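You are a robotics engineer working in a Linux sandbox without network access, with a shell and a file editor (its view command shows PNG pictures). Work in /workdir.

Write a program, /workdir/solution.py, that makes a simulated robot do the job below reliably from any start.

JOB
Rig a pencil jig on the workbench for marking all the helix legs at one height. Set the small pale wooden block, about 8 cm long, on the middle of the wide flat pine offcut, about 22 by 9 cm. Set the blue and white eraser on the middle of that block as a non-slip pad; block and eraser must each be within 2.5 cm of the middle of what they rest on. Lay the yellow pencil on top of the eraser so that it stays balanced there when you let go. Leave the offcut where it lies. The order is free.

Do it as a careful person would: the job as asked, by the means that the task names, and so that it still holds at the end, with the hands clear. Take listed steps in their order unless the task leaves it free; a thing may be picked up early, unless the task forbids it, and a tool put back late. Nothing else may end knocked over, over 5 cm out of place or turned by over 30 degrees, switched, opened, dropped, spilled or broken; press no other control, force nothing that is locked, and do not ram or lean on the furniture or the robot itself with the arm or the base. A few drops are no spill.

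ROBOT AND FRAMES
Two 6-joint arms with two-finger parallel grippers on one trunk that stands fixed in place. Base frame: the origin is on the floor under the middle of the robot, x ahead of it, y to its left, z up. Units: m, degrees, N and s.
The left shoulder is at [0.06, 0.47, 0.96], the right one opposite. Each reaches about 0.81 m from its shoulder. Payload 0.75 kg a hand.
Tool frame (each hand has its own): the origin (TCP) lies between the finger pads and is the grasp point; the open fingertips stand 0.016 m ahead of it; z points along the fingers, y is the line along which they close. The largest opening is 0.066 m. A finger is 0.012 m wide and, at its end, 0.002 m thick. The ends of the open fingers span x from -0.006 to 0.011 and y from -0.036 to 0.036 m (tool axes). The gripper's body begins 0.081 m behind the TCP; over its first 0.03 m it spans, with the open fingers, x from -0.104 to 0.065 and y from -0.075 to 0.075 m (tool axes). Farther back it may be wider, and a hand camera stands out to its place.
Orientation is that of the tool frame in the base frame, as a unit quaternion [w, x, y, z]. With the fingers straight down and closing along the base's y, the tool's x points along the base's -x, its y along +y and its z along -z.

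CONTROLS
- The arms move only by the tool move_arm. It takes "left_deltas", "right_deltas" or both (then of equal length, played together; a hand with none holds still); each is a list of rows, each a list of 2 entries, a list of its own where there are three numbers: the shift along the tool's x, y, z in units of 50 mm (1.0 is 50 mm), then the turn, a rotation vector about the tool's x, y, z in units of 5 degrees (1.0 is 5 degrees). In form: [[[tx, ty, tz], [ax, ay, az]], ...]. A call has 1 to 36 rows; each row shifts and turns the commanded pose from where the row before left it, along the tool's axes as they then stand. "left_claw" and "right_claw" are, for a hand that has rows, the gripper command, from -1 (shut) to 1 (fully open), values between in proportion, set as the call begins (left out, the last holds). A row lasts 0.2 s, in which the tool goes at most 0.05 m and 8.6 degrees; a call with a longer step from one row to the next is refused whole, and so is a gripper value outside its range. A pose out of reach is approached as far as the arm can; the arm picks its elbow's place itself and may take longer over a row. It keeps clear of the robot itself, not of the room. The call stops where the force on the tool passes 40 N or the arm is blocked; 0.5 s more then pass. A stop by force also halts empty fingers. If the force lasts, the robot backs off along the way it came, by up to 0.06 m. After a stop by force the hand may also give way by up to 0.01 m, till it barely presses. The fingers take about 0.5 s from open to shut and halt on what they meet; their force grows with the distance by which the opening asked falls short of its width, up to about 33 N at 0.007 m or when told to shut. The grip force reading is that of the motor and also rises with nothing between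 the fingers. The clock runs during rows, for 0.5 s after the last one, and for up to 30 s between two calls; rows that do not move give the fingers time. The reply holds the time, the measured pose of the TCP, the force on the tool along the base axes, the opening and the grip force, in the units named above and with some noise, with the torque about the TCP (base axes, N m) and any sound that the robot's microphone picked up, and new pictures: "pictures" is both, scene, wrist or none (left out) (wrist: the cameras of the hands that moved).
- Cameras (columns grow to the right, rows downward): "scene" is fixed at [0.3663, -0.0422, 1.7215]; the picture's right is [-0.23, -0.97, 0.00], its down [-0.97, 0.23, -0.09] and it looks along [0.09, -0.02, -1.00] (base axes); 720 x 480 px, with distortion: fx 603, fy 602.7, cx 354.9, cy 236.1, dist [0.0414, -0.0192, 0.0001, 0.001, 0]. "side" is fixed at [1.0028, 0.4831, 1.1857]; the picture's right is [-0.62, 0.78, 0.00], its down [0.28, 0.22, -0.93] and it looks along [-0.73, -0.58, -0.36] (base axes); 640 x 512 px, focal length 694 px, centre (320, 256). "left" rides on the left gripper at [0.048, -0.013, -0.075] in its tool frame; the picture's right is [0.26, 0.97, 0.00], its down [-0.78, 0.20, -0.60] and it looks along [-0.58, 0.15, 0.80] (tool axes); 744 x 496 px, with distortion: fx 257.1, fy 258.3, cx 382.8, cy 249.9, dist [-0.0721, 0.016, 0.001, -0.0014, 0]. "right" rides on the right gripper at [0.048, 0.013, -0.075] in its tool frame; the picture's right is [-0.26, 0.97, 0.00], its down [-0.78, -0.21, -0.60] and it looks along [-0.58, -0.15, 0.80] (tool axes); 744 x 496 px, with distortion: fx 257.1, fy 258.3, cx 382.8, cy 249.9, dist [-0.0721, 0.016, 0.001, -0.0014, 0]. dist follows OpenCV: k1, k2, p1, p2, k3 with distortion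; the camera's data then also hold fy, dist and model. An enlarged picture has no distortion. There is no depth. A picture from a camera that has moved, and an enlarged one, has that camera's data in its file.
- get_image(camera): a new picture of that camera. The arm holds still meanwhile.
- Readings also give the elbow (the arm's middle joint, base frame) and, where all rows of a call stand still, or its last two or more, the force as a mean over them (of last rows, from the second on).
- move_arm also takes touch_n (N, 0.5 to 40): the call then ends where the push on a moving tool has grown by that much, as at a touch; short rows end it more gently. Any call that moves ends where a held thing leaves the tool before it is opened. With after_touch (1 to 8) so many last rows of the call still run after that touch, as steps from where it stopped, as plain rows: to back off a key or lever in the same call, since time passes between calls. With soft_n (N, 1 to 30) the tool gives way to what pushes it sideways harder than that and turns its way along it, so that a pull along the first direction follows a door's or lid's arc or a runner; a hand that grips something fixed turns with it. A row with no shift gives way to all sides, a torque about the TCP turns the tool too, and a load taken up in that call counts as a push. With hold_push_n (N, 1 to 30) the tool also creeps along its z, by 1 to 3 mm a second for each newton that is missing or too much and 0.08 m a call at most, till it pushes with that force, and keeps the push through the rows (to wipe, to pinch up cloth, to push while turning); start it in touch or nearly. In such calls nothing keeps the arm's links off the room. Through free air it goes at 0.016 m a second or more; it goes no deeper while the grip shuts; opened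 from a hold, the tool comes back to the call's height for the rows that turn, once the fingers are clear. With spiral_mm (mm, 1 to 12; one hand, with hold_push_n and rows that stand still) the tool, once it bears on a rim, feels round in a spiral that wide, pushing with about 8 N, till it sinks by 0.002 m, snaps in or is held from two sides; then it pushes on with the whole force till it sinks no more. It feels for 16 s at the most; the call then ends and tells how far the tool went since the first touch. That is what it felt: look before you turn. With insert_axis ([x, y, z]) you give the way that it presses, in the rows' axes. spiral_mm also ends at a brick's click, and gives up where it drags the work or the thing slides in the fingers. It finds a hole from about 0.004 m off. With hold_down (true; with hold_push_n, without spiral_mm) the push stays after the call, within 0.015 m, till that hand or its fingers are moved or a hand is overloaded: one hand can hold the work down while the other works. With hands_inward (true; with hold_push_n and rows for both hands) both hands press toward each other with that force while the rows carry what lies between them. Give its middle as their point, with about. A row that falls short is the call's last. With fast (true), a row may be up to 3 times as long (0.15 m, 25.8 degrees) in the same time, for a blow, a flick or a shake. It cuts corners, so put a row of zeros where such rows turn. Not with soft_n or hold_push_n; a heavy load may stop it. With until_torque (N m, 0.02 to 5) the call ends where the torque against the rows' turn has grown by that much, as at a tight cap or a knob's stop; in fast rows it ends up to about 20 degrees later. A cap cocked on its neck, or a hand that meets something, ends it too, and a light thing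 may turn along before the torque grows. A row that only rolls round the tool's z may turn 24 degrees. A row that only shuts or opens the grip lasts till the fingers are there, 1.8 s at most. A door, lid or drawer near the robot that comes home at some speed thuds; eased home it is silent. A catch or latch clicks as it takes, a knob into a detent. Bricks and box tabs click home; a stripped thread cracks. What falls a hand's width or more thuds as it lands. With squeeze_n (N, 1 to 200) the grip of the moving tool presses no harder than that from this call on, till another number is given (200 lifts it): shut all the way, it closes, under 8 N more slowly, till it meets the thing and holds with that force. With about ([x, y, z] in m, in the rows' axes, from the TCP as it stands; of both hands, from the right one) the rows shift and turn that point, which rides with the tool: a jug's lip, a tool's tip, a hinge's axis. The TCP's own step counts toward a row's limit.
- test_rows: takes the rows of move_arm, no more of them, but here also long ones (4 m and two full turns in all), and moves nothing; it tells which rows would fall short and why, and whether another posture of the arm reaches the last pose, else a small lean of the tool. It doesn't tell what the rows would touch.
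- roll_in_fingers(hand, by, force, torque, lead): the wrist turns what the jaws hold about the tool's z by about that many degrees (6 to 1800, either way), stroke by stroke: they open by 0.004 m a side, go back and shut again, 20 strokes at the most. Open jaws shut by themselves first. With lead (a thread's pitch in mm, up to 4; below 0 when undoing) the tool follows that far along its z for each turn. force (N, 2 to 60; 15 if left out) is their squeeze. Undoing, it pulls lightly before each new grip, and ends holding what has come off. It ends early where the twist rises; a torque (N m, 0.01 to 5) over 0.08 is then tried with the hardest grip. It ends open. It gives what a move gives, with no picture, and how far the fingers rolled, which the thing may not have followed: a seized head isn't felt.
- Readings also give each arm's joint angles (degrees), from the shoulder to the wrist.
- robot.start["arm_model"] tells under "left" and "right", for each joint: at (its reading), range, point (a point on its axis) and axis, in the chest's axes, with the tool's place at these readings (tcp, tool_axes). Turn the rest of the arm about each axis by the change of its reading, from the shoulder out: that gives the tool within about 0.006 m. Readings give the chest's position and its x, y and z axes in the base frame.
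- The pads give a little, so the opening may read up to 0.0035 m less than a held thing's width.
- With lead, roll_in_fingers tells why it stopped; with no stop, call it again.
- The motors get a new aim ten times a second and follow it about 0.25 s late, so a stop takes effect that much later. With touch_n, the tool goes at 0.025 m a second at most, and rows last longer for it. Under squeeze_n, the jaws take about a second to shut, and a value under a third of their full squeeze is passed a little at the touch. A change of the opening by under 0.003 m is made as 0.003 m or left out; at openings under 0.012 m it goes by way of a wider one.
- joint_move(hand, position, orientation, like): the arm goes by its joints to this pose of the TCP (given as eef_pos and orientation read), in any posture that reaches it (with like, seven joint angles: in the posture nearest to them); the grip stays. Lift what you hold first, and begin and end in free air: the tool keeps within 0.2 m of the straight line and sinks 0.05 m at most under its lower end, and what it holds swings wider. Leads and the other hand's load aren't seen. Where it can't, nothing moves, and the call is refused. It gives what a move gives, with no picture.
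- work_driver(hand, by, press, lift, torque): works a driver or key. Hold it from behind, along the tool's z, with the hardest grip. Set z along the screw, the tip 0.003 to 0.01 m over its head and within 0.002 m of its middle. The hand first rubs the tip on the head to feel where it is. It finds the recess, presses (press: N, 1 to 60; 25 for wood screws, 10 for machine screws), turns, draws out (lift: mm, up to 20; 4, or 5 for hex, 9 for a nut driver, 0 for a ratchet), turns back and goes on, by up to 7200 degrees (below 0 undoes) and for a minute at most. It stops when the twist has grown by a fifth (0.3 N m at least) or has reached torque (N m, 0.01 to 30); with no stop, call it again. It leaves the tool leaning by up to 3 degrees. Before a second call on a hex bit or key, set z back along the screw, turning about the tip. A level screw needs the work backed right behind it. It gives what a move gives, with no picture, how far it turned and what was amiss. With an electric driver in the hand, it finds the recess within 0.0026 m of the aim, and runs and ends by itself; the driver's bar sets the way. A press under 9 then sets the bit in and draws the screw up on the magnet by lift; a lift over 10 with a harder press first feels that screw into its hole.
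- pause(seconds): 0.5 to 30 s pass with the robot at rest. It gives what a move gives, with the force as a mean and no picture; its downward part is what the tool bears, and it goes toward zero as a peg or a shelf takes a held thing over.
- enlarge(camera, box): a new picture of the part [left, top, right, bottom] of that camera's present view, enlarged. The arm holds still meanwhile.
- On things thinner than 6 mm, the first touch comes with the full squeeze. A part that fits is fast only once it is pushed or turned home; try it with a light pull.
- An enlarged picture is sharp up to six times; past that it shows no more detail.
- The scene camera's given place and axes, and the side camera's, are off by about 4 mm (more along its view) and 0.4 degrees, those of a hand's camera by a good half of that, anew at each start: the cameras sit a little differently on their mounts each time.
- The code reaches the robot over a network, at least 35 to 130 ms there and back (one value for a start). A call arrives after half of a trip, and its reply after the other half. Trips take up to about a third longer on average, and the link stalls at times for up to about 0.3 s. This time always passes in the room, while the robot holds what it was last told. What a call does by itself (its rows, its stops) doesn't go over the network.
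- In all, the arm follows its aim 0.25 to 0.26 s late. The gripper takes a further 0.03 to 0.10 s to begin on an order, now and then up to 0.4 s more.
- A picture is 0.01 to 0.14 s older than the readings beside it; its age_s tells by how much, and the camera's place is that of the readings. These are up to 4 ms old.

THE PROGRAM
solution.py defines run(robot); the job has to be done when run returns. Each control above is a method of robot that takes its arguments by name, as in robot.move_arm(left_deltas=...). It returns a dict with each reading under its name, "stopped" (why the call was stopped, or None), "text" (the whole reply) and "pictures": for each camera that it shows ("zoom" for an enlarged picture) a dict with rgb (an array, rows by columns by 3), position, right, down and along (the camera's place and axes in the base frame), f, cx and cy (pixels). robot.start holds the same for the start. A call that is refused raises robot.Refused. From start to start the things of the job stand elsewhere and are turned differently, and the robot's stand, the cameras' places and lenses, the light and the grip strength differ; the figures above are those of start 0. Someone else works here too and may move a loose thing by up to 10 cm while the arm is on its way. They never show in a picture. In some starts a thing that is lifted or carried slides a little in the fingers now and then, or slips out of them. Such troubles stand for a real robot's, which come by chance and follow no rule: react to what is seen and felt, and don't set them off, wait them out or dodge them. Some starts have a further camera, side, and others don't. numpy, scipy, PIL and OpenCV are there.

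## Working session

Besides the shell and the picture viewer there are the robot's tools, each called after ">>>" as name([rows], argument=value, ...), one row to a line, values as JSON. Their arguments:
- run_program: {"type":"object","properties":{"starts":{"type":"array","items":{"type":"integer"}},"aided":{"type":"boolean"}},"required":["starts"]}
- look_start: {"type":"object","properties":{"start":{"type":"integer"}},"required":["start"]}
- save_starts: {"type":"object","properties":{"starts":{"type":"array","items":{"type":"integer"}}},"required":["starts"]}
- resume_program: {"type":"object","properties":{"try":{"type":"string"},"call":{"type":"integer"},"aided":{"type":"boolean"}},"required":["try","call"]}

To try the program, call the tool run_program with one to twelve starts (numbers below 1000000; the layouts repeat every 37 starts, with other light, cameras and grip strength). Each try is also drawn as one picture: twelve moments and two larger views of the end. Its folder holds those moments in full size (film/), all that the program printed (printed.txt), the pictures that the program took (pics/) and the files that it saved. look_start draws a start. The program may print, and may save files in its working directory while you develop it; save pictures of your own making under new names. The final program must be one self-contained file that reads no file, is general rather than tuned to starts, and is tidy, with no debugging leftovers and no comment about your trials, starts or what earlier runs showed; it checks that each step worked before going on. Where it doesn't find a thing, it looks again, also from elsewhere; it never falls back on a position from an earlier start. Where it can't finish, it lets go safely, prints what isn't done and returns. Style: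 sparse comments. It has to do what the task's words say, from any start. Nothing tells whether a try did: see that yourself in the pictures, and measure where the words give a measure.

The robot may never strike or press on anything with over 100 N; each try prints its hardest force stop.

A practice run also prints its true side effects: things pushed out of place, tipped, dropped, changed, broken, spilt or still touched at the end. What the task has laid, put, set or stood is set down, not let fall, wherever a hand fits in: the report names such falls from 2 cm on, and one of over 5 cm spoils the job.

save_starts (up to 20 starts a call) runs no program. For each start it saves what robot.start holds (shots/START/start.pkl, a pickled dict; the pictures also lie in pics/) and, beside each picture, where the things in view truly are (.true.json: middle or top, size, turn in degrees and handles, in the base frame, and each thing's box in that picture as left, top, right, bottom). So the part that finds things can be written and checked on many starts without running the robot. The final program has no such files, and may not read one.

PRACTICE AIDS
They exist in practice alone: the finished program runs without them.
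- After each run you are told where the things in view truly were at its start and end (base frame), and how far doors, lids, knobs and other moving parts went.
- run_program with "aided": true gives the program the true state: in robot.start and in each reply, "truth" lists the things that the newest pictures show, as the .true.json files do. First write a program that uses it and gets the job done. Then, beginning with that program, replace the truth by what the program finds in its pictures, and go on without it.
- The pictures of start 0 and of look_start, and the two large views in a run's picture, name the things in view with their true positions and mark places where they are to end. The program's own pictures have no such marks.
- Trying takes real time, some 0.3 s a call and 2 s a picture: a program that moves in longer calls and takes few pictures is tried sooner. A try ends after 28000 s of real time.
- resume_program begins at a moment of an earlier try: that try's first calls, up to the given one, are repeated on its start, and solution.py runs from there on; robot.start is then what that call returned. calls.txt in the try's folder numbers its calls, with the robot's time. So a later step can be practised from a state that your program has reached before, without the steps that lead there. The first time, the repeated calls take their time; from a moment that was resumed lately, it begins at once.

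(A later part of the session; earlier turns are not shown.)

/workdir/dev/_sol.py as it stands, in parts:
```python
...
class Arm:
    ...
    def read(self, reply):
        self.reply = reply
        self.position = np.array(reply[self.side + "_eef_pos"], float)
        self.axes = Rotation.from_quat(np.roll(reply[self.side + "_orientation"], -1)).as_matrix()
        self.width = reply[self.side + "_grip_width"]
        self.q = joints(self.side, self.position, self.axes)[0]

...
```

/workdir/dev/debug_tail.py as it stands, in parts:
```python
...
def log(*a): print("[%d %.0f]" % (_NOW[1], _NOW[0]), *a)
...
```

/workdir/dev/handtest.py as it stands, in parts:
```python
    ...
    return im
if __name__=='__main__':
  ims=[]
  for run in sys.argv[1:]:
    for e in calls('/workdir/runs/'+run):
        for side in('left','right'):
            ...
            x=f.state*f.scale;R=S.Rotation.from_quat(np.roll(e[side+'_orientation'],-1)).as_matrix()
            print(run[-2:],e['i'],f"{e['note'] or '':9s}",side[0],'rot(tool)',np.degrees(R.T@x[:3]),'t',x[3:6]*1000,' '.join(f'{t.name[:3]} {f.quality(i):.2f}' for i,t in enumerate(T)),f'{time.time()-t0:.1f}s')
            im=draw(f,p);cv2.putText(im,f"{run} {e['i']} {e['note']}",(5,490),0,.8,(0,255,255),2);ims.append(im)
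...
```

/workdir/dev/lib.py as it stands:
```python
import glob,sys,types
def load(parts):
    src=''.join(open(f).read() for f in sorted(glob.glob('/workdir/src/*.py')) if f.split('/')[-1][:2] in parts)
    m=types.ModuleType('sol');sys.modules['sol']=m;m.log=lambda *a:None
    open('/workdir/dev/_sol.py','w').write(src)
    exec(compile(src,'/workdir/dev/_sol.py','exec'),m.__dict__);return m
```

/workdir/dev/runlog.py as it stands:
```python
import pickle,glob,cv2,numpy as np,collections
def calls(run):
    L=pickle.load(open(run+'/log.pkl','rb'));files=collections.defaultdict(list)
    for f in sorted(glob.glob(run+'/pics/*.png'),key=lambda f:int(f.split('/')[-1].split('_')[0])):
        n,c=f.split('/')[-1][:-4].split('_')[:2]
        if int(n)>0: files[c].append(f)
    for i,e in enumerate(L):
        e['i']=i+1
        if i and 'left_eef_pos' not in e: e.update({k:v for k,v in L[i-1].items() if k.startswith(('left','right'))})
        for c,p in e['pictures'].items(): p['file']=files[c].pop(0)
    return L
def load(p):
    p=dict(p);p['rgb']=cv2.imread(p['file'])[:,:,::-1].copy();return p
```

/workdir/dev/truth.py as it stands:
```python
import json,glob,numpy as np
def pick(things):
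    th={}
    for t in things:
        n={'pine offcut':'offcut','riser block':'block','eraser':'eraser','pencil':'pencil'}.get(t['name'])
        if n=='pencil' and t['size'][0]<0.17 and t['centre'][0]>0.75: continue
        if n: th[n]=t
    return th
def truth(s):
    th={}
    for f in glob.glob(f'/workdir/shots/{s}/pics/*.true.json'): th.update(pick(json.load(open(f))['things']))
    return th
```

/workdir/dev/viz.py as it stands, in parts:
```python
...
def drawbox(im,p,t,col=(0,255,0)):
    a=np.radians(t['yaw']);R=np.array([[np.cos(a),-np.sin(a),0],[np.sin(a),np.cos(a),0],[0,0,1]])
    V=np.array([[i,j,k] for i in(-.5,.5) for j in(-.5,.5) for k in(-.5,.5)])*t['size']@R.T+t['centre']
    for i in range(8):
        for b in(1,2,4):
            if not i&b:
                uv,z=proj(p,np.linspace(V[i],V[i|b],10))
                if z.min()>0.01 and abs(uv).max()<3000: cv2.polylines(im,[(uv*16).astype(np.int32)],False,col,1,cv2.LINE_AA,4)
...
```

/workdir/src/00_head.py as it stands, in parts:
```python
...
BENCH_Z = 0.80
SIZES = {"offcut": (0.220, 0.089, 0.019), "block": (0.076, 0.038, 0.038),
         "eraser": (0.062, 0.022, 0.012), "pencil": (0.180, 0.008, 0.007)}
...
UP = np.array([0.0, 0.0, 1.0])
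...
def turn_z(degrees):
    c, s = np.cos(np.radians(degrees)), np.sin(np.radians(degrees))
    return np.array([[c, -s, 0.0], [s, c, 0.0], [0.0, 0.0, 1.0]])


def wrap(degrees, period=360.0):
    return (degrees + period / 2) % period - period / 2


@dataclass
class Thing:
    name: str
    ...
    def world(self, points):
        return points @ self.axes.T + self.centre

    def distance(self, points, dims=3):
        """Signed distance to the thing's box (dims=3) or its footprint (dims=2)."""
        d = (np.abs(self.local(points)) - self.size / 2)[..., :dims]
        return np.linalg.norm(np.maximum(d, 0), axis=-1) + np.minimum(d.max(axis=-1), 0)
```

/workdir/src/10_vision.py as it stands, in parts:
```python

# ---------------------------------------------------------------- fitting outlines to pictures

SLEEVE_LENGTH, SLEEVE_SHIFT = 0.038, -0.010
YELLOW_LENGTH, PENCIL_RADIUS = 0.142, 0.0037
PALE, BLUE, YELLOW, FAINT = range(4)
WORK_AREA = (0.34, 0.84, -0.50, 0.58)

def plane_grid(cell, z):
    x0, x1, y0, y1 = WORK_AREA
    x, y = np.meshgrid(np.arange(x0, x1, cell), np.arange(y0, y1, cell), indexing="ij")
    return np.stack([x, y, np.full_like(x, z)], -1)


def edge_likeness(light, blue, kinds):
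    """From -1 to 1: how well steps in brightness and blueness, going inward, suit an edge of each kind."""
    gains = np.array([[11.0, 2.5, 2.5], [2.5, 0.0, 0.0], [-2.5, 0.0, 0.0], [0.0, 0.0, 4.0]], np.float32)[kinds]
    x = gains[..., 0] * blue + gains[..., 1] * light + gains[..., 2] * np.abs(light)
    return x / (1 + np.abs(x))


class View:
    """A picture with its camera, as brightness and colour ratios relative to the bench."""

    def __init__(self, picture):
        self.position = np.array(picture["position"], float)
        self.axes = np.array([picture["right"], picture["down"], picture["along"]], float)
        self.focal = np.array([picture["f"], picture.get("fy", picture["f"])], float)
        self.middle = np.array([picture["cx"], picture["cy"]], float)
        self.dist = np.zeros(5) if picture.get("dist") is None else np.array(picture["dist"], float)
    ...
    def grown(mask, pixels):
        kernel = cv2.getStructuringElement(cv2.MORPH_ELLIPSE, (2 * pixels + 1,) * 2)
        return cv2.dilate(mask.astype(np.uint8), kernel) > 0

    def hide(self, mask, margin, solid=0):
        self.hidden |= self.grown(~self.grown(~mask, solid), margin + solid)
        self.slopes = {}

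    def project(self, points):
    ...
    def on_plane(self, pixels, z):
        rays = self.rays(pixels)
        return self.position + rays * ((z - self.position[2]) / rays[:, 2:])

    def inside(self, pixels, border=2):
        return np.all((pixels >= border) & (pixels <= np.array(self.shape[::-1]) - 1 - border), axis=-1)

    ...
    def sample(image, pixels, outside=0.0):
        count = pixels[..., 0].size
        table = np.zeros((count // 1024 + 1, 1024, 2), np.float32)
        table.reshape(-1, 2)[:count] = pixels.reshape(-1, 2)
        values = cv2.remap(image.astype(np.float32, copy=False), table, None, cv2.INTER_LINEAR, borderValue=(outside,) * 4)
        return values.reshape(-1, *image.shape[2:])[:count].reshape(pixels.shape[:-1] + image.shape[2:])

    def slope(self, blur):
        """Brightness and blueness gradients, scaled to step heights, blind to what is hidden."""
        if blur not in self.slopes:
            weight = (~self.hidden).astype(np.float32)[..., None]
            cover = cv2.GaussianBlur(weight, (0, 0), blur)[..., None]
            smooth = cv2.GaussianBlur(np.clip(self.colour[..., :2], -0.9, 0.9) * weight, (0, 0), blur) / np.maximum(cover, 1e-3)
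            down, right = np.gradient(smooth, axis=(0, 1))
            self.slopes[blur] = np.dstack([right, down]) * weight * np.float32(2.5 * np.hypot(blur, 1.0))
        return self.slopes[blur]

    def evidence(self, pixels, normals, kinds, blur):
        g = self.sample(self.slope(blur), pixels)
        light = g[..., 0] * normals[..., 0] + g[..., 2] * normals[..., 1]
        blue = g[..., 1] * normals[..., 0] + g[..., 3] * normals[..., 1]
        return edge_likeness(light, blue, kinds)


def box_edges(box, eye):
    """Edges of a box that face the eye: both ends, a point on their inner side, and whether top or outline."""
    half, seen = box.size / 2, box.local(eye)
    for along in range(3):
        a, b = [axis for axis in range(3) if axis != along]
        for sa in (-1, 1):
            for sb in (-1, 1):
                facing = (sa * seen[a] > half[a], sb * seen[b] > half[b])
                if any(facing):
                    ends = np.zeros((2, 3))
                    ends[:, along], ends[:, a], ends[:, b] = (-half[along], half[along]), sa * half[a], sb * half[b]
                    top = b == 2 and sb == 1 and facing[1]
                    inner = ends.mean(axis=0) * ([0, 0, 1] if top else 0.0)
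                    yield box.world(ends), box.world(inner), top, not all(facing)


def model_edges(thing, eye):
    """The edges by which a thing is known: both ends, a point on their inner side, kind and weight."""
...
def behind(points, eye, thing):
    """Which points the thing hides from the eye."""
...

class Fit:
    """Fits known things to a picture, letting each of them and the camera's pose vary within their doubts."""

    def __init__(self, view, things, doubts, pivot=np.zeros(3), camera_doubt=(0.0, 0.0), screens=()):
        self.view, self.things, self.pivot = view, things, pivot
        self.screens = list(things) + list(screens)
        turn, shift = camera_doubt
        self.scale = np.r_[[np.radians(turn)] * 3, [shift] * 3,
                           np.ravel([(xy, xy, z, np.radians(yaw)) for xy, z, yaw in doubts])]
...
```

View /workdir/dev/o.png

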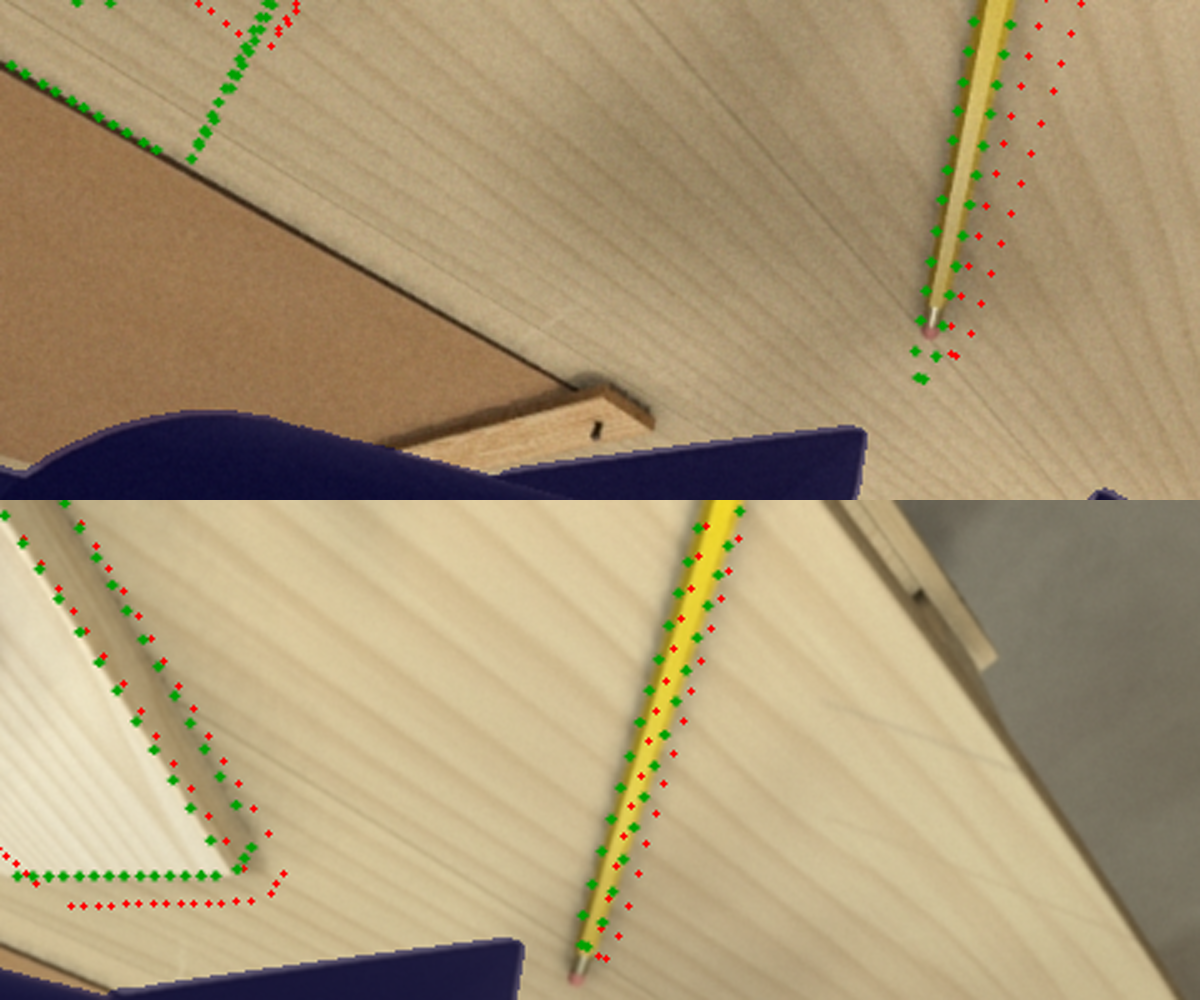

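```bash
cd /workdir; python - <<'E'
p='src/10_vision.py';s=open(p).read()
a=s.index("def edge_likeness");b=s.index("class View:")
s=s[:a]+'''def edge_likeness(light, blue, tint, kinds):
    """From -1 to 1: how well inward steps in brightness and blueness, at this blueness, suit each kind of edge."""
    gains = EDGE_GAINS[kinds]
    x = gains[..., 0] * blue + gains[..., 1] * light + gains[..., 2] * np.abs(light)
    x = x * np.clip(gains[..., 3] * (tint + blue / 2) + gains[..., 4], 0.1, 1.0)
    return x / (1 + np.abs(x))


'''+s[b:]
s=s.replace('''WORK_AREA =''','''EDGE_GAINS = np.array([[11.0, 2.5, 2.5, 12.0, 0.1], [2.5, 0.0, 0.0, 3.0, 0.0],
                       [-2.5, 0.0, 0.0, -4.0, 0.0], [0.0, 0.0, 4.0, 0.0, 1.0]], np.float32)
WORK_AREA =''')
a=s.index("    def slope(self");b=s.index("def box_edges")
s=s[:a]+'''    def slope(self, blur):
        """Gradients of brightness and blueness as step heights; blueness; and how much isn't hidden."""
        if blur not in self.slopes:
            weight = (~self.hidden).astype(np.float32)[..., None]
            cover = np.maximum(cv2.GaussianBlur(weight, (0, 0), blur)[..., None], 1e-3)
            smooth = cv2.GaussianBlur(np.clip(self.colour[..., :2], -0.9, 0.9) * weight, (0, 0), blur) / cover
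            down, right = np.gradient(smooth, axis=(0, 1))
            steps = np.dstack([right, down]) * weight * np.float32(2.5 * np.hypot(blur, 1.0))
            self.slopes[blur] = steps, np.dstack([smooth[..., 1], weight])
        return self.slopes[blur]

    def evidence(self, pixels, normals, kinds, blur, expected=0.0):
        steps, levels = (self.sample(image, pixels) for image in self.slope(blur))
        light = steps[..., 0] * normals[..., 0] + steps[..., 2] * normals[..., 1]
        blue = steps[..., 1] * normals[..., 0] + steps[..., 3] * normals[..., 1]
        return edge_likeness(light, blue, levels[..., 0], kinds) - expected * levels[..., 1]


'''+s[b:]
s=s[:s.index("class Fit:")]+'''def doubts(things, camera=(0.0, 0.0)):
    """Covariance of the camera's turn and shift, and of each thing's place, height and yaw."""
    sigmas = np.r_[[np.radians(camera[0])] * 3, [camera[1]] * 3,
                   np.ravel([(place, place, height, np.radians(yaw)) for place, height, yaw in things])]
    return np.diag(sigmas ** 2 + 1e-12)


class Fit:
    """Fits known things to a picture, letting each of them and the camera's pose vary within their doubts."""

    def __init__(self, view, things, covariance, mean=0.0, pivot=np.zeros(3), screens=()):
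        self.view, self.things, self.pivot = view, things, pivot
        self.screens = list(things) + list(screens)
        self.mean, self.spread = mean, np.linalg.cholesky(covariance)
        self.state = np.zeros(len(covariance))
        self.information = np.eye(len(covariance))
        self.outline()

    def values(self, states=None):
        return self.mean + (self.state if states is None else states) @ self.spread.T

    def covariance(self):
        return self.spread @ np.linalg.solve(self.information, self.spread.T)

    def outline(self):
        """Points along the edges that are in sight at the present state."""
        eye = self.turn().T @ (self.view.position - self.pivot - self.values()[3:6]) + self.pivot
        rows, number = [np.zeros((0, 9))], 0
        for index, thing in enumerate(self.things):
            for ends, inner, kind, weight in model_edges(thing, eye):
                line = np.linspace(ends[0], ends[1], 200)[8:-8]
                pixels = self.view.project(self.place(self.state[None], line, np.full(len(line), index))[0])
                seen = self.view.inside(pixels, -25)
                for other in self.screens:
                    if other is not thing:
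                        seen &= ~behind(line, eye, other)
                tangent = np.gradient(pixels, axis=0)
                run = np.cumsum(np.linalg.norm(tangent, axis=1) * seen)
                number += 1
                if run[-1] < 1.5:
                    continue
                count = int(np.clip(run[-1] / 5, 2, 14))
                pick = np.searchsorted(run, (np.arange(count) + 0.5) / count * run[-1])
                normals = tangent[pick, ::-1] * [1, -1] / np.linalg.norm(tangent[pick], axis=1)[:, None]
                step = line[pick] + 0.02 * (inner - line[pick])
                inward = self.view.project(self.place(self.state[None], step, np.full(count, index))[0]) - pixels[pick]
                normals *= np.sign((normals * inward).sum())
                rows.append(np.c_[line[pick], normals, np.tile([kind, weight, index, number], (count, 1))])
        rows = np.vstack(rows)
        self.points, self.normals, self.weights = rows[:, :3], rows[:, 3:5], rows[:, 6]
        self.kinds, self.owners, self.edges = rows[:, [5, 7, 8]].astype(int).T

    def place(self, states, points, owners):
        """Where points of the things lie in the frame in which the camera's pose was read, for each state."""
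        values = self.values(states)
        own = values[:, 6:].reshape(len(states), -1, 4)[:, owners]
        arms = points - np.array([thing.centre for thing in self.things])[owners]
        sin, cos = np.sin(own[..., 3:]), np.cos(own[..., 3:])
        moved = points + own[..., :3] + sin * np.cross(UP, arms) + (cos - 1) * arms * [1, 1, 0]
        turns = Rotation.from_rotvec(values[:, :3]).as_matrix()
        return (moved - self.pivot) @ np.swapaxes(turns, 1, 2) + self.pivot + values[:, None, 3:6]

    def pixels(self, states):
        return self.view.project(self.place(states, self.points, self.owners))

    def score(self, states, blur):
        evidence = self.view.evidence(self.pixels(states), self.normals, self.kinds, blur, expected=0.2)
        return evidence @ self.weights - 0.5 * (states ** 2).sum(axis=1)

    def settle(self, states, windows):
        """Gauss-Newton steps toward the best edge within each window (pixels) along the normals."""
        unit = np.eye(len(self.state))
        for window in windows:
            nudged = self.pixels(np.vstack([states[0], states[0] + 0.01 * unit]))
            jacobian = ((nudged[1:] - nudged[0]) * self.normals).sum(axis=-1).T / 0.01
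            offsets = np.linspace(-window, window, 15)
            probes = self.pixels(states)[:, :, None] + offsets[:, None] * self.normals[:, None]
            evidence = self.view.evidence(probes, self.normals[:, None], self.kinds[:, None], 2.0 if window > 5 else 1.0)
            pull = np.exp(25 * (evidence - 0.12 * (offsets / window) ** 2))
            gap = (pull * offsets).sum(axis=-1) / pull.sum(axis=-1)
            trust = strength = np.clip(evidence.max(axis=-1) - 0.1, 0, 1) ** 2 * self.weights
            for _ in range(3):
                weighted = trust[:, :, None] * jacobian
                normal = np.swapaxes(weighted, 1, 2) @ jacobian
                change = np.linalg.solve(normal + unit, (np.einsum("kmi,km->ki", weighted, gap) - states)[..., None])[..., 0]
                trust = strength / (1 + ((gap - change @ jacobian.T) / (0.25 * window)) ** 2)
            states = states + change
        self.information = unit + 0.2 * normal[0]
        return states

    def solve(self, tries=0):
        if not len(self.points):
            return self
        states = self.state[None]
        if tries:
            random = np.random.default_rng(0)
            for spread, blur, keep in ((1.0, 8.0, 64), (0.35, 4.0, 64), (0.15, 4.0, 16)):
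                cloud = states[random.integers(len(states), size=tries)] + spread * random.normal(size=(tries, len(self.state)))
                cloud = np.vstack([states, cloud])
                scores = np.concatenate([self.score(part, blur) for part in np.array_split(cloud, tries // 250 + 1)])
                states = cloud[np.argsort(-scores)[:keep]]
                if spread == 1.0:
                    states = self.settle(np.vstack([states, self.state]), (14, 10))
            states = self.settle(np.vstack([states, self.state]), (10, 7))
        states = self.settle(states, (5, 3.5))
        self.state = states[self.score(states, 1.0).argmax()]
        self.outline()
        if len(self.points):
            self.state = self.settle(self.state[None], (5, 3.5, 2.5))[0]
        return self

    def quality(self, index=0):
        """How well a thing's clear edges show; not a number where too few of them are in sight."""
        if not len(self.points):
            return np.nan
        pixels = self.pixels(self.state[None])[0]
        probes = pixels[:, None] + np.array([-1.0, 0.0, 1.0])[:, None] * self.normals[:, None]
        evidence = self.view.evidence(probes, self.normals[:, None], self.kinds[:, None], 1.0).max(axis=1)
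        shown = self.view.inside(pixels) & (self.view.sample(self.view.grown(self.view.hidden, 2), pixels) < 0.5)
        usable = shown & (self.owners == index) & (self.kinds != FAINT)
        if len(np.unique(self.edges[usable])) < 2 or usable.sum() < 6:
            return np.nan
        return float(np.average(evidence[usable], weights=self.weights[usable]))

    def turn(self):
        return Rotation.from_rotvec(self.values()[:3]).as_matrix()

    def thing(self, index=0):
        """A thing as it lies in the frame in which the camera's pose was read."""
        thing = self.things[index]
        centre, ahead = self.place(self.state[None], thing.world(np.array([[0, 0, 0], [0.01, 0, 0]])), [index] * 2)[0]
        return replace(thing, centre=centre, yaw=thing.yaw + wrap(bearing(ahead - centre) - thing.yaw))
'''
open(p,'w').write(s)
p='src/00_head.py';s=open(p).read()
s=s.replace('''@dataclass
''','''def bearing(vector):
    return np.degrees(np.arctan2(vector[1], vector[0]))


@dataclass
''')
open(p,'w').write(s)
E
cat > src/20_survey.py <<'E'


# ---------------------------------------------------------------- finding the things

CELL = 0.002
SEEN = 0.3


def overhead(view, image, z, outside=0.0):
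    """The picture laid out on a level plane, rows along x and columns along y."""
    return view.sample(image, view.project(plane_grid(CELL, z)), outside)


def cell_position(cells, z):
    cells = np.asarray(cells, float)
    return np.concatenate([cells * CELL + WORK_AREA[::2], np.full_like(cells[..., :1], z)], -1)


def patches(mask, z, bridge):
    """Middle, yaw, length and width of each patch of an overhead mask, largest first."""
    count, labels = cv2.connectedComponents(View.grown(mask, bridge).astype(np.uint8))
    found = [cell_position(np.argwhere(mask & (labels == label)), z) for label in range(1, count)]
    for points in sorted(found, key=len, reverse=True)[:6]:
        if len(points) >= 20:
            middle = points.mean(axis=0)
            yaw = bearing(np.linalg.svd(points - middle, full_matrices=False)[2][0])
            low, high = np.percentile((points - middle) @ turn_z(yaw), [1, 99], axis=0)
            yield middle + turn_z(yaw) @ (low + high) / 2, yaw, *(high - low + CELL)[:2]


def pencil_guesses(view):
    size = np.array(SIZES["pencil"])
    z = BENCH_Z + size[2] / 2
    for middle, yaw, length, width in patches(overhead(view, view.yellow, z) > 0.4, z, 4):
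        if 0.06 < length < 0.2 and width < 0.02:
            missing = max(YELLOW_LENGTH - length, 0.0) / 2
            for shift in (0.0,) if missing < 0.006 else (0.0, -missing, missing):
                yield Thing("pencil", middle + shift * turn_z(yaw)[:, 0], yaw, size)


def eraser_guesses(view):
    flat = np.array(SIZES["eraser"])
    z = BENCH_Z + flat[2]
    for middle, yaw, length, width in patches(overhead(view, view.sleeve, z) > 0.4, z, 3):
        if 0.02 < length < 0.065 and width < 0.045:
            for size in (flat, flat[[0, 2, 1]]):
                for turned in yaw + np.array([0, 180] if length > 1.4 * width else [0, 90, 180, 270]):
                    yield Thing("eraser", middle - SLEEVE_SHIFT * turn_z(turned)[:, 0] - size[2] / 2 * UP, turned, size)


def wood_guesses(view, name):
    """The likeliest places for a pale top face of this thing's size."""
    size = np.array(SIZES[name])
    z = BENCH_Z + size[2]
    colour = cv2.GaussianBlur(overhead(view, np.clip(view.colour[..., :2], -0.9, 0.9), z), (0, 0), 1.0)
    covered = overhead(view, view.hidden | view.grown(view.sleeve | view.yellow, 2), z, 1.0) > 0.1
    pale = np.where(covered, 0.4, np.clip(colour[..., 1] / 0.08, 0, 1)).astype(np.float32)
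    slopes = np.stack(np.gradient(colour, axis=(0, 1)), -1) * 3.5
    radius = int(np.hypot(*size[:2]) / 2 / CELL) + 2

    def mean_over(image, corners):
        kernel = np.zeros((2 * radius + 1,) * 2, np.uint8)
        cv2.fillConvexPoly(kernel, np.round(corners[:, 1::-1] / CELL + radius).astype(np.int32), 1)
        return cv2.filter2D(image.astype(np.float32), -1, kernel / np.float32(kernel.sum()))

    best, best_yaw = np.zeros(covered.shape), np.zeros(covered.shape)
    for yaw in np.linspace(0, 180, int(size[0] / 0.0036), endpoint=False):
        corners = np.array([[1, 1, 0], [-1, 1, 0], [-1, -1, 0], [1, -1, 0]]) * size / 2 @ turn_z(yaw).T
        sides = []
        for start, end in zip(corners, np.roll(corners, 1, axis=0)):
            steps = slopes @ (-(start + end)[:2] / np.linalg.norm(start + end)).astype(np.float32)
            likeness = edge_likeness(steps[..., 0], steps[..., 1], colour[..., 1], PALE)
            sides.append(mean_over(np.where(covered, 0.15, likeness), np.array([start, end])))
        score = (np.mean(sides, axis=0) + 0.5 * np.min(sides, axis=0)) * mean_over(pale, 0.9 * corners)
        best_yaw[score > best] = yaw
        best = np.maximum(best, score)
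    for _ in range(3):
        cell = np.unravel_index(best.argmax(), best.shape)
        if best[cell] > 0.15:
            yield Thing(name, cell_position(cell, z - size[2] / 2), best_yaw[cell], size)
        cv2.circle(best, (int(cell[1]), int(cell[0])), 4, 0, -1)


def rested(thing, eye, others):
    """The thing slid along the line of sight to the height at which the others would bear it."""
    def at_height(z):
        return thing.centre + (eye - thing.centre) * (z - thing.centre[2]) / (eye[2] - thing.centre[2])

    for other in sorted(others, key=lambda other: -other.top):
        centre = at_height(other.top + thing.size[2] / 2)
        if other.name != "pencil" and other.distance(centre, 2) < 0:
            return replace(thing, centre=centre, pitch=0.0, rests_on=other.name)
    return replace(thing, centre=at_height(BENCH_Z + thing.size[2] / 2), pitch=0.0, rests_on="bench")


def propped(thing, others):
    """The thing with one end raised, where it lies across the edge of something higher."""
    along = np.linspace(-0.5, 0.5, 41) * thing.size[0]
    line = thing.world(np.outer(along, [1, 0, 0]))
    floor = np.full(len(line), thing.foot)
    for other in others:
        if other.name != "pencil":
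            floor = np.where(other.distance(line, 2) < -0.002, np.maximum(floor, other.top), floor)
    if floor.max() < thing.foot + 0.005:
        return thing
    slopes = np.linspace(-0.8, 0.8, 161)
    heights = (floor - np.outer(slopes, along)).max(axis=1)
    lowest = heights.argmin()
    return replace(thing, centre=thing.centre + (heights[lowest] - thing.foot) * UP,
                   pitch=np.degrees(np.arctan(slopes[lowest])), rests_on="an edge")


def find(view, name, below):
    """The best fitting guess at a thing, set down on what lies below it; None if none is good enough."""
    guesses = {"pencil": pencil_guesses, "eraser": eraser_guesses}.get(name, lambda seen: wood_guesses(seen, name))
    best, found = SEEN, None
    for guess in guesses(view):
        guess = rested(guess, view.position, below)
        fit = Fit(view, [guess], doubts([(0.003, 0.0, 4.0)])).solve()
        quality = fit.quality() - (0.06 if guess.size[2] > SIZES[name][2] else 0.0)
        if quality > best:
            best, found = quality, propped(rested(fit.thing(), view.position, below), below)
    log("  find", name, round(best, 2))
    return found


def find_all(picture, known):
    """The known things, completed by those that this picture shows."""
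    things = dict(known)
    for name in SIZES:
        if name not in things:
            view = View(picture)
            view.hide(view.yellow & (name != "pencil") | view.sleeve & (name in ("offcut", "block")), 1, solid=1)
            thing = find(view, name, list(things.values()))
            if thing is not None:
                things[name] = thing
    return things


def room_map(view, things):
    """A function that tells how far points are from the bench's edge and from clutter on it."""
    light, blue, red = (overhead(view, image, BENCH_Z, -9.0) for image in (view.light, view.blue, view.red))
    bare = (light > -0.8) & (np.abs(blue) < 0.12) & (np.abs(red) < 0.09)
    grid = plane_grid(CELL, BENCH_Z)
    for thing in things.values():
        corners = thing.world(np.array([(x, y, z) for x in (-1, 1) for y in (-1, 1) for z in (-1, 1)]) * (thing.size + 0.008) / 2)
        shade = (view.on_plane(view.project(corners), BENCH_Z) - grid[0, 0])[:, 1::-1] / CELL
        bare |= cv2.fillConvexPoly(np.zeros(bare.shape, np.uint8), cv2.convexHull(shade.astype(np.int32)), 1) > 0
    room = cv2.distanceTransform((~View.grown(~View.grown(bare, 3), 3)).astype(np.uint8), cv2.DIST_L2, 5) * CELL
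    return lambda points: View.sample(room, (points - grid[0, 0])[..., 1::-1] / CELL)
E
cat > dev/surveytest.py <<'E'
from lib import load as L_
from runlog import *
from viz import grid,drawbox
from truth import pick,truth
import time,sys,pickle
S=L_(['00','10','20'])
Q={}
S.log=lambda *a:Q.__setitem__(a[1],a[2])
def test(tag,p,th):
    t0=time.time();T=S.find_all(p,{});out=[];bad=False
    for n in S.SIZES:
        if n not in T: out.append(f'{n[:3]} MISSING{"" if n in th else "(hid)":22s}');bad|=n in th;continue
        t=T[n]
        if n not in th: out.append(f'{n[:3]} q{Q[n]:.2f} no truth            ');continue
        e=(t.centre-th[n]['centre'])*1000;dy=S.wrap(t.yaw-th[n]['yaw'],360 if n=='eraser' else 180)
        b=np.hypot(*e[:2])>13 or abs(e[2])>4 or abs(dy)>4 or t.size[2]!=S.SIZES[n][2];bad|=b
        out.append(f'{n[:3]} q{Q[n]:.2f} {e[0]:4.0f}{e[1]:4.0f}{e[2]:4.0f} {dy:5.1f} {t.rests_on[:3]}{"!" if b else " "}')
    print(tag,'|'.join(out),f'{time.time()-t0:.1f}s')
    im=p['rgb'][:,:,::-1].copy()
    for t in T.values(): drawbox(im,p,dict(yaw=t.yaw,size=t.size,centre=t.centre))
    cv2.putText(im,tag,(5,470),0,.8,(0,255,255),2)
    return im,bad
if __name__=='__main__':
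    ims=[]
    for a in sys.argv[1:]:
        if a.isdigit():
            p=pickle.load(open(f'/workdir/shots/{a}/start.pkl','rb'))['pictures']['scene']
            im,bad=test(f'{a:>3}',p,truth(int(a)))
            if bad: ims.append(im)
        else:
            for e in calls('/workdir/runs/'+a):
                if 'scene' in e['pictures']:
                    im,bad=test(f"{a} {e['i']:3d}",load(e['pictures']['scene']),pick(e.get('truth',[])))
                    if bad: ims.append(im)
    if ims: cv2.imwrite('o.png',grid(ims[:9],3,.9))
E
cd dev; python surveytest.py $(seq 0 36) 005_start0 005_start2
```

```text
  0 off q0.79   -2   4   0   0.4 ben |blo q0.81   -1   5   0   0.4 ben |era q0.63   -1   5   0   2.3 ben |pen q0.59   -2   6   0   0.3 ben  8.7s
  1 off q0.78   -1  -3   0   0.8 ben |blo q0.80   -1  -1   0   0.2 ben |era q0.58    1  -2   0  -1.1 ben |pen q0.54   -2  -6   0   0.1 ben  8.8s
  2 off q0.79   -4   1   0   0.5 ben |blo q0.79   -3   1   0   0.1 ben |era q0.64   -2   1   0   0.4 ben |pen q0.48   -3   1   0   0.5 ben  9.8s
  3 off q0.81    6   0   0  -0.7 ben |blo q0.69    5  -0   0  -0.3 ben |era q0.59    6   0   0   3.2 ben |pen q0.64    8  -1   0  -0.4 ben  10.1s
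  4 off q0.81   -2  -5   0   0.5 ben |blo q0.69   -2  -3   0   0.1 ben |era q0.61   -2  -5   0   0.4 ben |pen q0.66   -2  -7   0   0.6 ben  9.3s
  5 off q0.78    2  -1   0   0.2 ben |blo q0.69  258-231   0  -0.0 ben!|era q0.63    2  -1   0  -0.3 ben |pen q0.64    2   2   0  -0.4 ben  6.8s
  6 off q0.78   -3   2   0   0.0 ben |blo q0.81   -2   3   0  -0.1 ben |era q0.63   -1   5   0   1.9 ben |pen q0.64   -4   1   0  -0.1 ben  7.6s
  7 off q0.79   -1  -1   0  -0.3 ben |blo q0.78  205-181   0   0.0 ben!|era q0.64   -1  -1   0   1.4 ben |pen q0.65   -1  -2   0   0.2 ben  7.8s
  8 off q0.83   -0   4   0   0.2 ben |blo q0.67  232-189   0   0.1 ben!|era q0.64   -1   4   0   0.6 ben |pen q0.65   -1   2   0  -0.1 ben  7.8s
  9 off q0.80   -6   2   0   0.5 ben |blo q0.78   -6   2   0  -0.2 ben |era q0.64   -6   1   0   0.4 ben |pen q0.67   -3   3   0   0.3 ben  8.8s
 10 off q0.81   -1   2   0   0.6 ben |blo q0.67  166-215   0   0.2 ben!|era q0.65   -1   2   0   0.8 ben |pen q0.60   -0   1   0   0.6 ben  9.9s
 11 off q0.81   -3   2   0  -0.3 ben |blo q0.71   -4   3   0  -0.2 ben |era MISSING                      |pen q0.57   -1   3   0   0.1 ben  9.5s
 12 off q0.82   -7   3   0  -0.2 ben |blo q0.80   -7   3   0  -0.4 ben |era q0.55   -6   4   0  -7.1 ben!|pen q0.61   -7   6   0  -0.2 ben  9.0s
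 13 off q0.82    6  -2   0  -0.1 ben |blo q0.81    5  -2   0  -0.3 ben |era q0.62    4  -1   0   1.1 ben |pen q0.43    8  -6   0  -0.0 ben  9.2s
 14 off q0.79    4  -4   0  -0.7 ben |blo q0.72    3  -3   0  -0.2 ben |era q0.64    3  -3   0   2.9 ben |pen q0.64    3  -4   0  -0.1 ben  8.4s
 15 off q0.79    5   3   0  -0.4 ben |blo q0.78    4   3   0   0.2 ben |era q0.63    4   3   0   0.2 ben |pen q0.59    6   2   0  -0.1 ben  6.4s
 16 off q0.80    8   4   0  -0.3 ben |blo q0.80    8   3   0   0.1 ben |era q0.59    7   2   0   0.9 ben |pen q0.62    5   4   0   0.4 ben  8.5s
 17 off q0.78   11  -1   0  -0.2 ben |blo q0.82   11  -0   0  -0.2 ben |era q0.63   10  -2   0   0.4 ben |pen q0.62   13  -2   0   0.7 ben! 8.4s
 18 off q0.81   10 -10   0   0.2 ben!|blo q0.79    9  -9   0  -0.1 ben |era q0.64   10 -10   0   0.6 ben!|pen q0.63   11 -12   0   0.4 ben! 8.6s
 19 off q0.79    3  -4   0   0.3 ben |blo q0.78    3  -3   0  -0.0 ben |era q0.62    3  -4   0   3.3 ben |pen q0.61    3  -2   0   0.1 ben  9.6s
 20 off q0.82   -3  -2   0  -0.3 ben |blo q0.73   -3  -2   0   0.3 ben |era q0.65   -4  -2   0   1.2 ben |pen q0.62   -5  -1   0   0.3 ben  9.7s
 21 off q0.83    7  -1   0   0.5 ben |blo q0.72    9   1   0  -0.3 ben |era q0.62    7   1   0  -0.8 ben |pen q0.63    5  -3   0   0.8 ben  9.8s
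 22 off q0.79    1   3   0   0.2 ben |blo q0.82    1   4   0  -0.0 ben |era q0.63    1   5   0   0.2 ben |pen q0.64   -0   1   0   0.0 ben  9.2s
 23 off q0.80    7   3   0  -0.5 ben |blo q0.67  244-233   0  -0.3 ben!|era q0.62    7   2   0   3.5 ben |pen q0.66    9   6   0  -0.1 ben  8.9s
 24 off q0.83   -7  -3   0  -0.2 ben |blo q0.80   -7  -3   0  -0.2 ben |era q0.61   -8  -2   0   0.0 ben |pen q0.58   -7  -3   0  -0.1 ben  9.0s
 25 off q0.81   -3  -4   0   0.1 ben |blo q0.78   -4  -3   0  -0.1 ben |era q0.61   -3  -2   0  -3.0 ben |pen q0.62   -2  -4   0   0.3 ben  9.0s
 26 off q0.81   -1   3   0   0.2 ben |blo q0.76   -1   3   0  -0.2 ben |era q0.63   -1   3   0   0.5 ben |pen q0.59   -2   3   0  -0.1 ben  9.0s
 27 off q0.79   -2   4   0   0.2 ben |blo q0.79   -2   2   0  -0.1 ben |era q0.43   -3  -0   0 -20.9 ben!|pen q0.52   -1   6   0  -0.2 ben  9.4s
 28 off q0.80   -6   3   0  -0.4 ben |blo q0.82   -5   4   0   0.1 ben |era q0.64   -7   5   0   2.7 ben |pen q0.65   -3   4   0   0.3 ben  9.9s
 29 off q0.81   -4   7   0  -0.2 ben |blo q0.77   -5   6   0  -0.2 ben |era q0.62   -5   6   0   0.4 ben |pen q0.63   -2   8   0   0.1 ben  9.7s
 30 off q0.82   -5 -11   0  -0.1 ben |blo q0.81   -4 -10   0   0.2 ben |era q0.64   -4 -11   0   1.1 ben |pen q0.58   -6 -11   0   0.6 ben  10.0s
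 31 off q0.81    1   4   0   0.8 ben |blo q0.80    1   5   0   0.1 ben |era q0.63    2   5   0   1.5 ben |pen q0.64    1   5   0   0.9 ben  9.8s
 32 off q0.79    1  -1   0   0.5 ben |blo q0.78    1  -0   0   0.2 ben |era q0.62    1  -1   0   0.4 ben |pen q0.43   -3  -2   0   1.1 ben  10.0s
 33 off q0.82    5  -2   0  -0.5 ben |blo q0.69  300-218   0   0.1 ben!|era q0.62    4  -3   0   0.0 ben |pen q0.58    3  -2   0  -0.3 ben  9.0s
 34 off q0.82   -2  -0   0   0.6 ben |blo q0.81   -1   0   0   0.3 ben |era q0.63   -2   1   0   0.1 ben |pen q0.68   -1   2   0   0.4 ben  8.2s
 35 off q0.79   -4  -3   0  -0.2 ben |blo q0.77   -4  -3   0  -0.6 ben |era q0.62   -6  -4   0  -0.6 ben |pen q0.49   -2  -5   0  -0.5 ben  8.8s
 36 off q0.80   -6   1   0   0.5 ben |blo q0.79   -6   1   0   0.1 ben |era q0.62   -6  -0   0   1.0 ben |pen q0.63   -8  -0   0   0.5 ben  9.0s
005_start0   3 off q0.79   -2   4   0   0.4 ben |blo q0.79   -1   5   0   0.4 ben |era q0.63   -1   4   0   1.9 ben |pen q0.64   -2   6   0   0.6 ben  9.0s
005_start0  40 off q0.78   -2   4   0   0.5 ben |blo q0.78  212-330 -19 -25.6 ben!|era q0.63   -1   4   0   1.9 ben |pen q0.64   -2   6   0   0.6 ben  8.9s
005_start0  76 off q0.78   -2   4   0   0.4 ben |blo q0.78  212-330 -19 -25.7 ben!|era q0.60    3   8 -38   0.7 off!|pen q0.64   -2   6   0   0.6 ben  8.8s
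005_start0 104 off q0.78   -2   4   0   0.5 ben |blo q0.78  212-330 -19 -25.7 ben!|era q0.60    3   8 -38   0.7 off!|pen q0.66   -0   5   0   0.9 ben  8.8s
005_start0 125 off q0.78   -2   4   0   0.4 ben |blo q0.78  212-330 -19 -25.7 ben!|era q0.60    3   8 -38   0.7 off!|pen q0.65   -1   4   0   0.7 ben  9.0s
005_start2   3 off q0.78   -4   1   0   0.5 ben |blo q0.82   -3   2   0   0.1 ben |era q0.64   -2   1   0  -0.1 ben |pen q0.51   -2   1   0   0.5 ben  8.8s
005_start2  36 off q0.78   -4   1   0   0.4 ben |blo q0.80   -2   2   0   0.4 ben |era q0.64   -2   1   0   0.0 ben |pen q0.51   -2   1   0   0.6 ben  8.9s
005_start2  77 off q0.76   -4   1   0   0.5 ben |blo q0.70   -2   1   0  -2.3 off |era q0.64   -2   1   0  -0.2 ben |pen q0.51   -2   1   0   0.5 ben  8.8s
005_start2 100 off q0.76   -4   1   0   0.5 ben |blo q0.70   -2   1   0  -2.3 off |era q0.64   -3   1   0   0.2 ben |pen q0.51   -2   2   0   0.5 ben  8.8s
005_start2 139 off q0.76   -4   2   0   0.5 ben |blo q0.70   -2   1   0  -2.4 off |era q0.61   -2   0   0  -2.2 ben |pen q0.51   -2   1   0   0.5 ben  9.1s
005_start2 172 off q0.76   -4   1   0   0.5 ben |blo q0.67  202-401 -19  13.1 ben!|era q0.58   -0   8 -38   4.2 off!|pen q0.51   -2   1   0   0.5 ben  9.7s
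005_start2 197 off q0.76   -4   2   0   0.6 ben |blo q0.68  202-401 -19  13.1 ben!|era q0.52   18  -4 -38 -176.6 off!|pen MISSING                       9.7s
005_start2 213 off q0.76   -4   1   0   0.5 ben |blo q0.68  201-401 -19  13.1 ben!|era q0.49   -4  -0 -33   2.0 off!|pen q0.60    0  10 -50   0.1 off! 9.8s
```

View /workdir/dev/o.png

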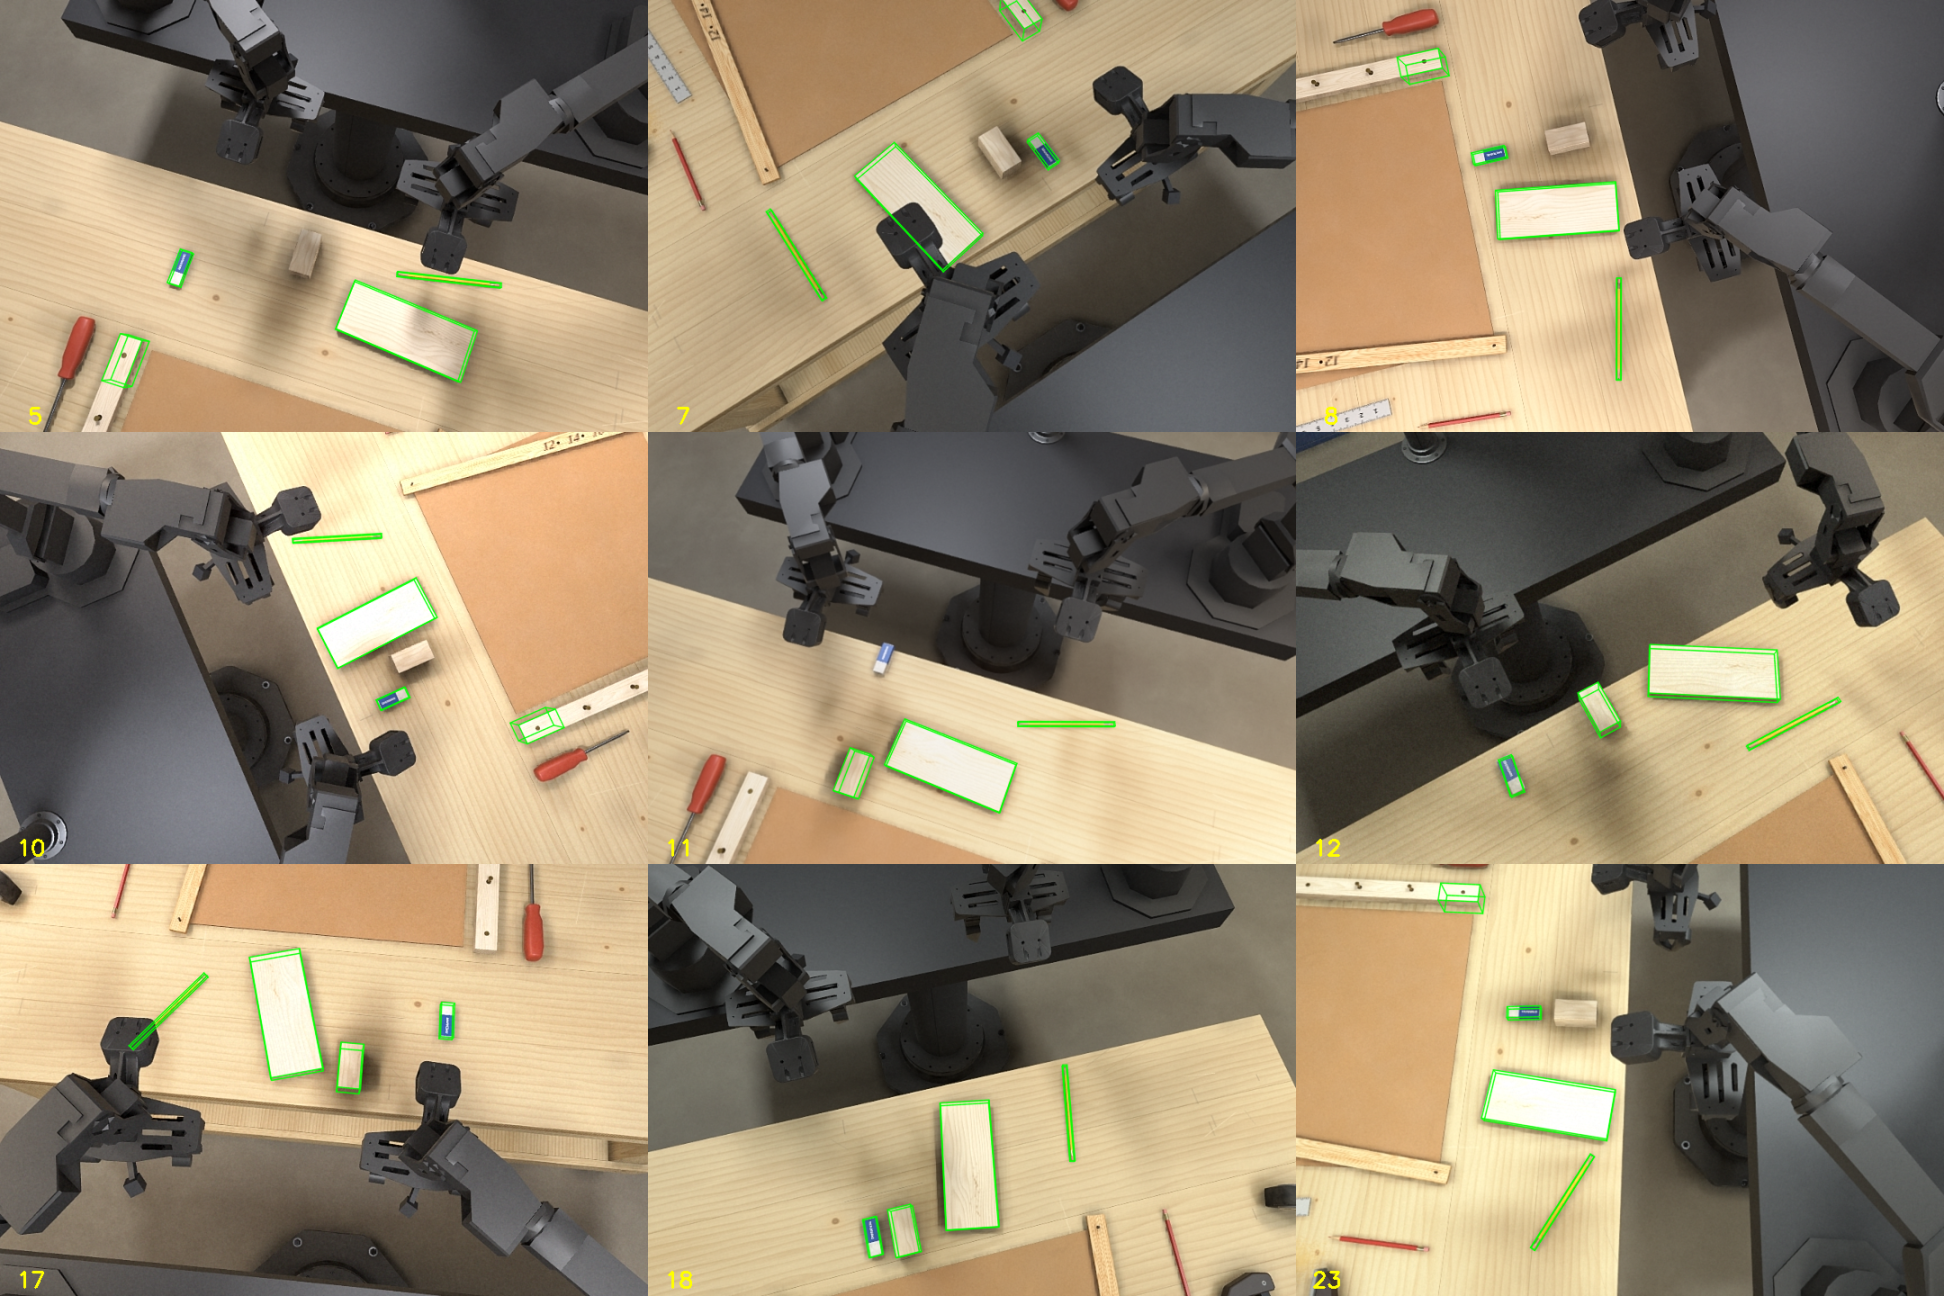

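```bash
cd /workdir/dev; python -m cProfile -s tottime surveytest.py 3 | head -20; python - <<'E'
from surveytest import *
ims=[]
for run,idx in (('005_start0',(40,76)),('005_start2',(77,172,197,213))):
    for e in calls('/workdir/runs/'+run):
        if e['i'] in idx:
            p=load(e['pictures']['scene']);v=S.View(p);u,w=v.project(np.array(pick(e['truth'])['offcut']['centre'])).astype(int)
            ims.append(cv2.resize(p['rgb'][max(0,w-90):w+90,u-90:u+90,::-1],None,fx=3,fy=3,interpolation=cv2.INTER_CUBIC))
cv2.imwrite('o2.png',grid(ims,3))
E
```

```text
  3 off q0.81    6   0   0  -0.7 ben |blo q0.69    5  -0   0  -0.3 ben |era q0.59    6   0   0   3.2 ben |pen q0.64    8  -1   0  -0.4 ben  10.0s
         629139 function calls (614456 primitive calls) in 10.921 seconds

   Ordered by: internal time

   ncalls  tottime  percall  cumtime  percall filename:lineno(function)
      410    5.165    0.013    5.165    0.013 {filter2D}
        8    3.204    0.400    9.381    1.173 _sol.py:407(wood_guesses)
      405    0.562    0.001    0.608    0.002 _sol.py:84(edge_likeness)
     2361    0.132    0.000    0.132    0.000 {method 'reduce' of 'numpy.ufunc' objects}
      470    0.113    0.000    0.136    0.000 _sol.py:126(project)
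    64/61    0.109    0.002    0.117    0.002 {built-in method _imp.create_dynamic}
      720    0.082    0.000    0.082    0.000 {method 'read' of '_io.BufferedReader' objects}
        4    0.065    0.016    0.142    0.035 _sol.py:95(__init__)
      363    0.062    0.000    0.062    0.000 {built-in method marshal.loads}
     1572    0.058    0.000    0.058    0.000 _methods.py:98(_clip)
      464    0.042    0.000    0.090    0.000 _sol.py:277(place)
     2835    0.042    0.000    0.042    0.000 {method 'astype' of 'numpy.ndarray' objects}
      410    0.041    0.000    5.285    0.013 _sol.py:417(mean_over)
     2262    0.031    0.000    0.031    0.000 {built-in method numpy.asanyarray}
```

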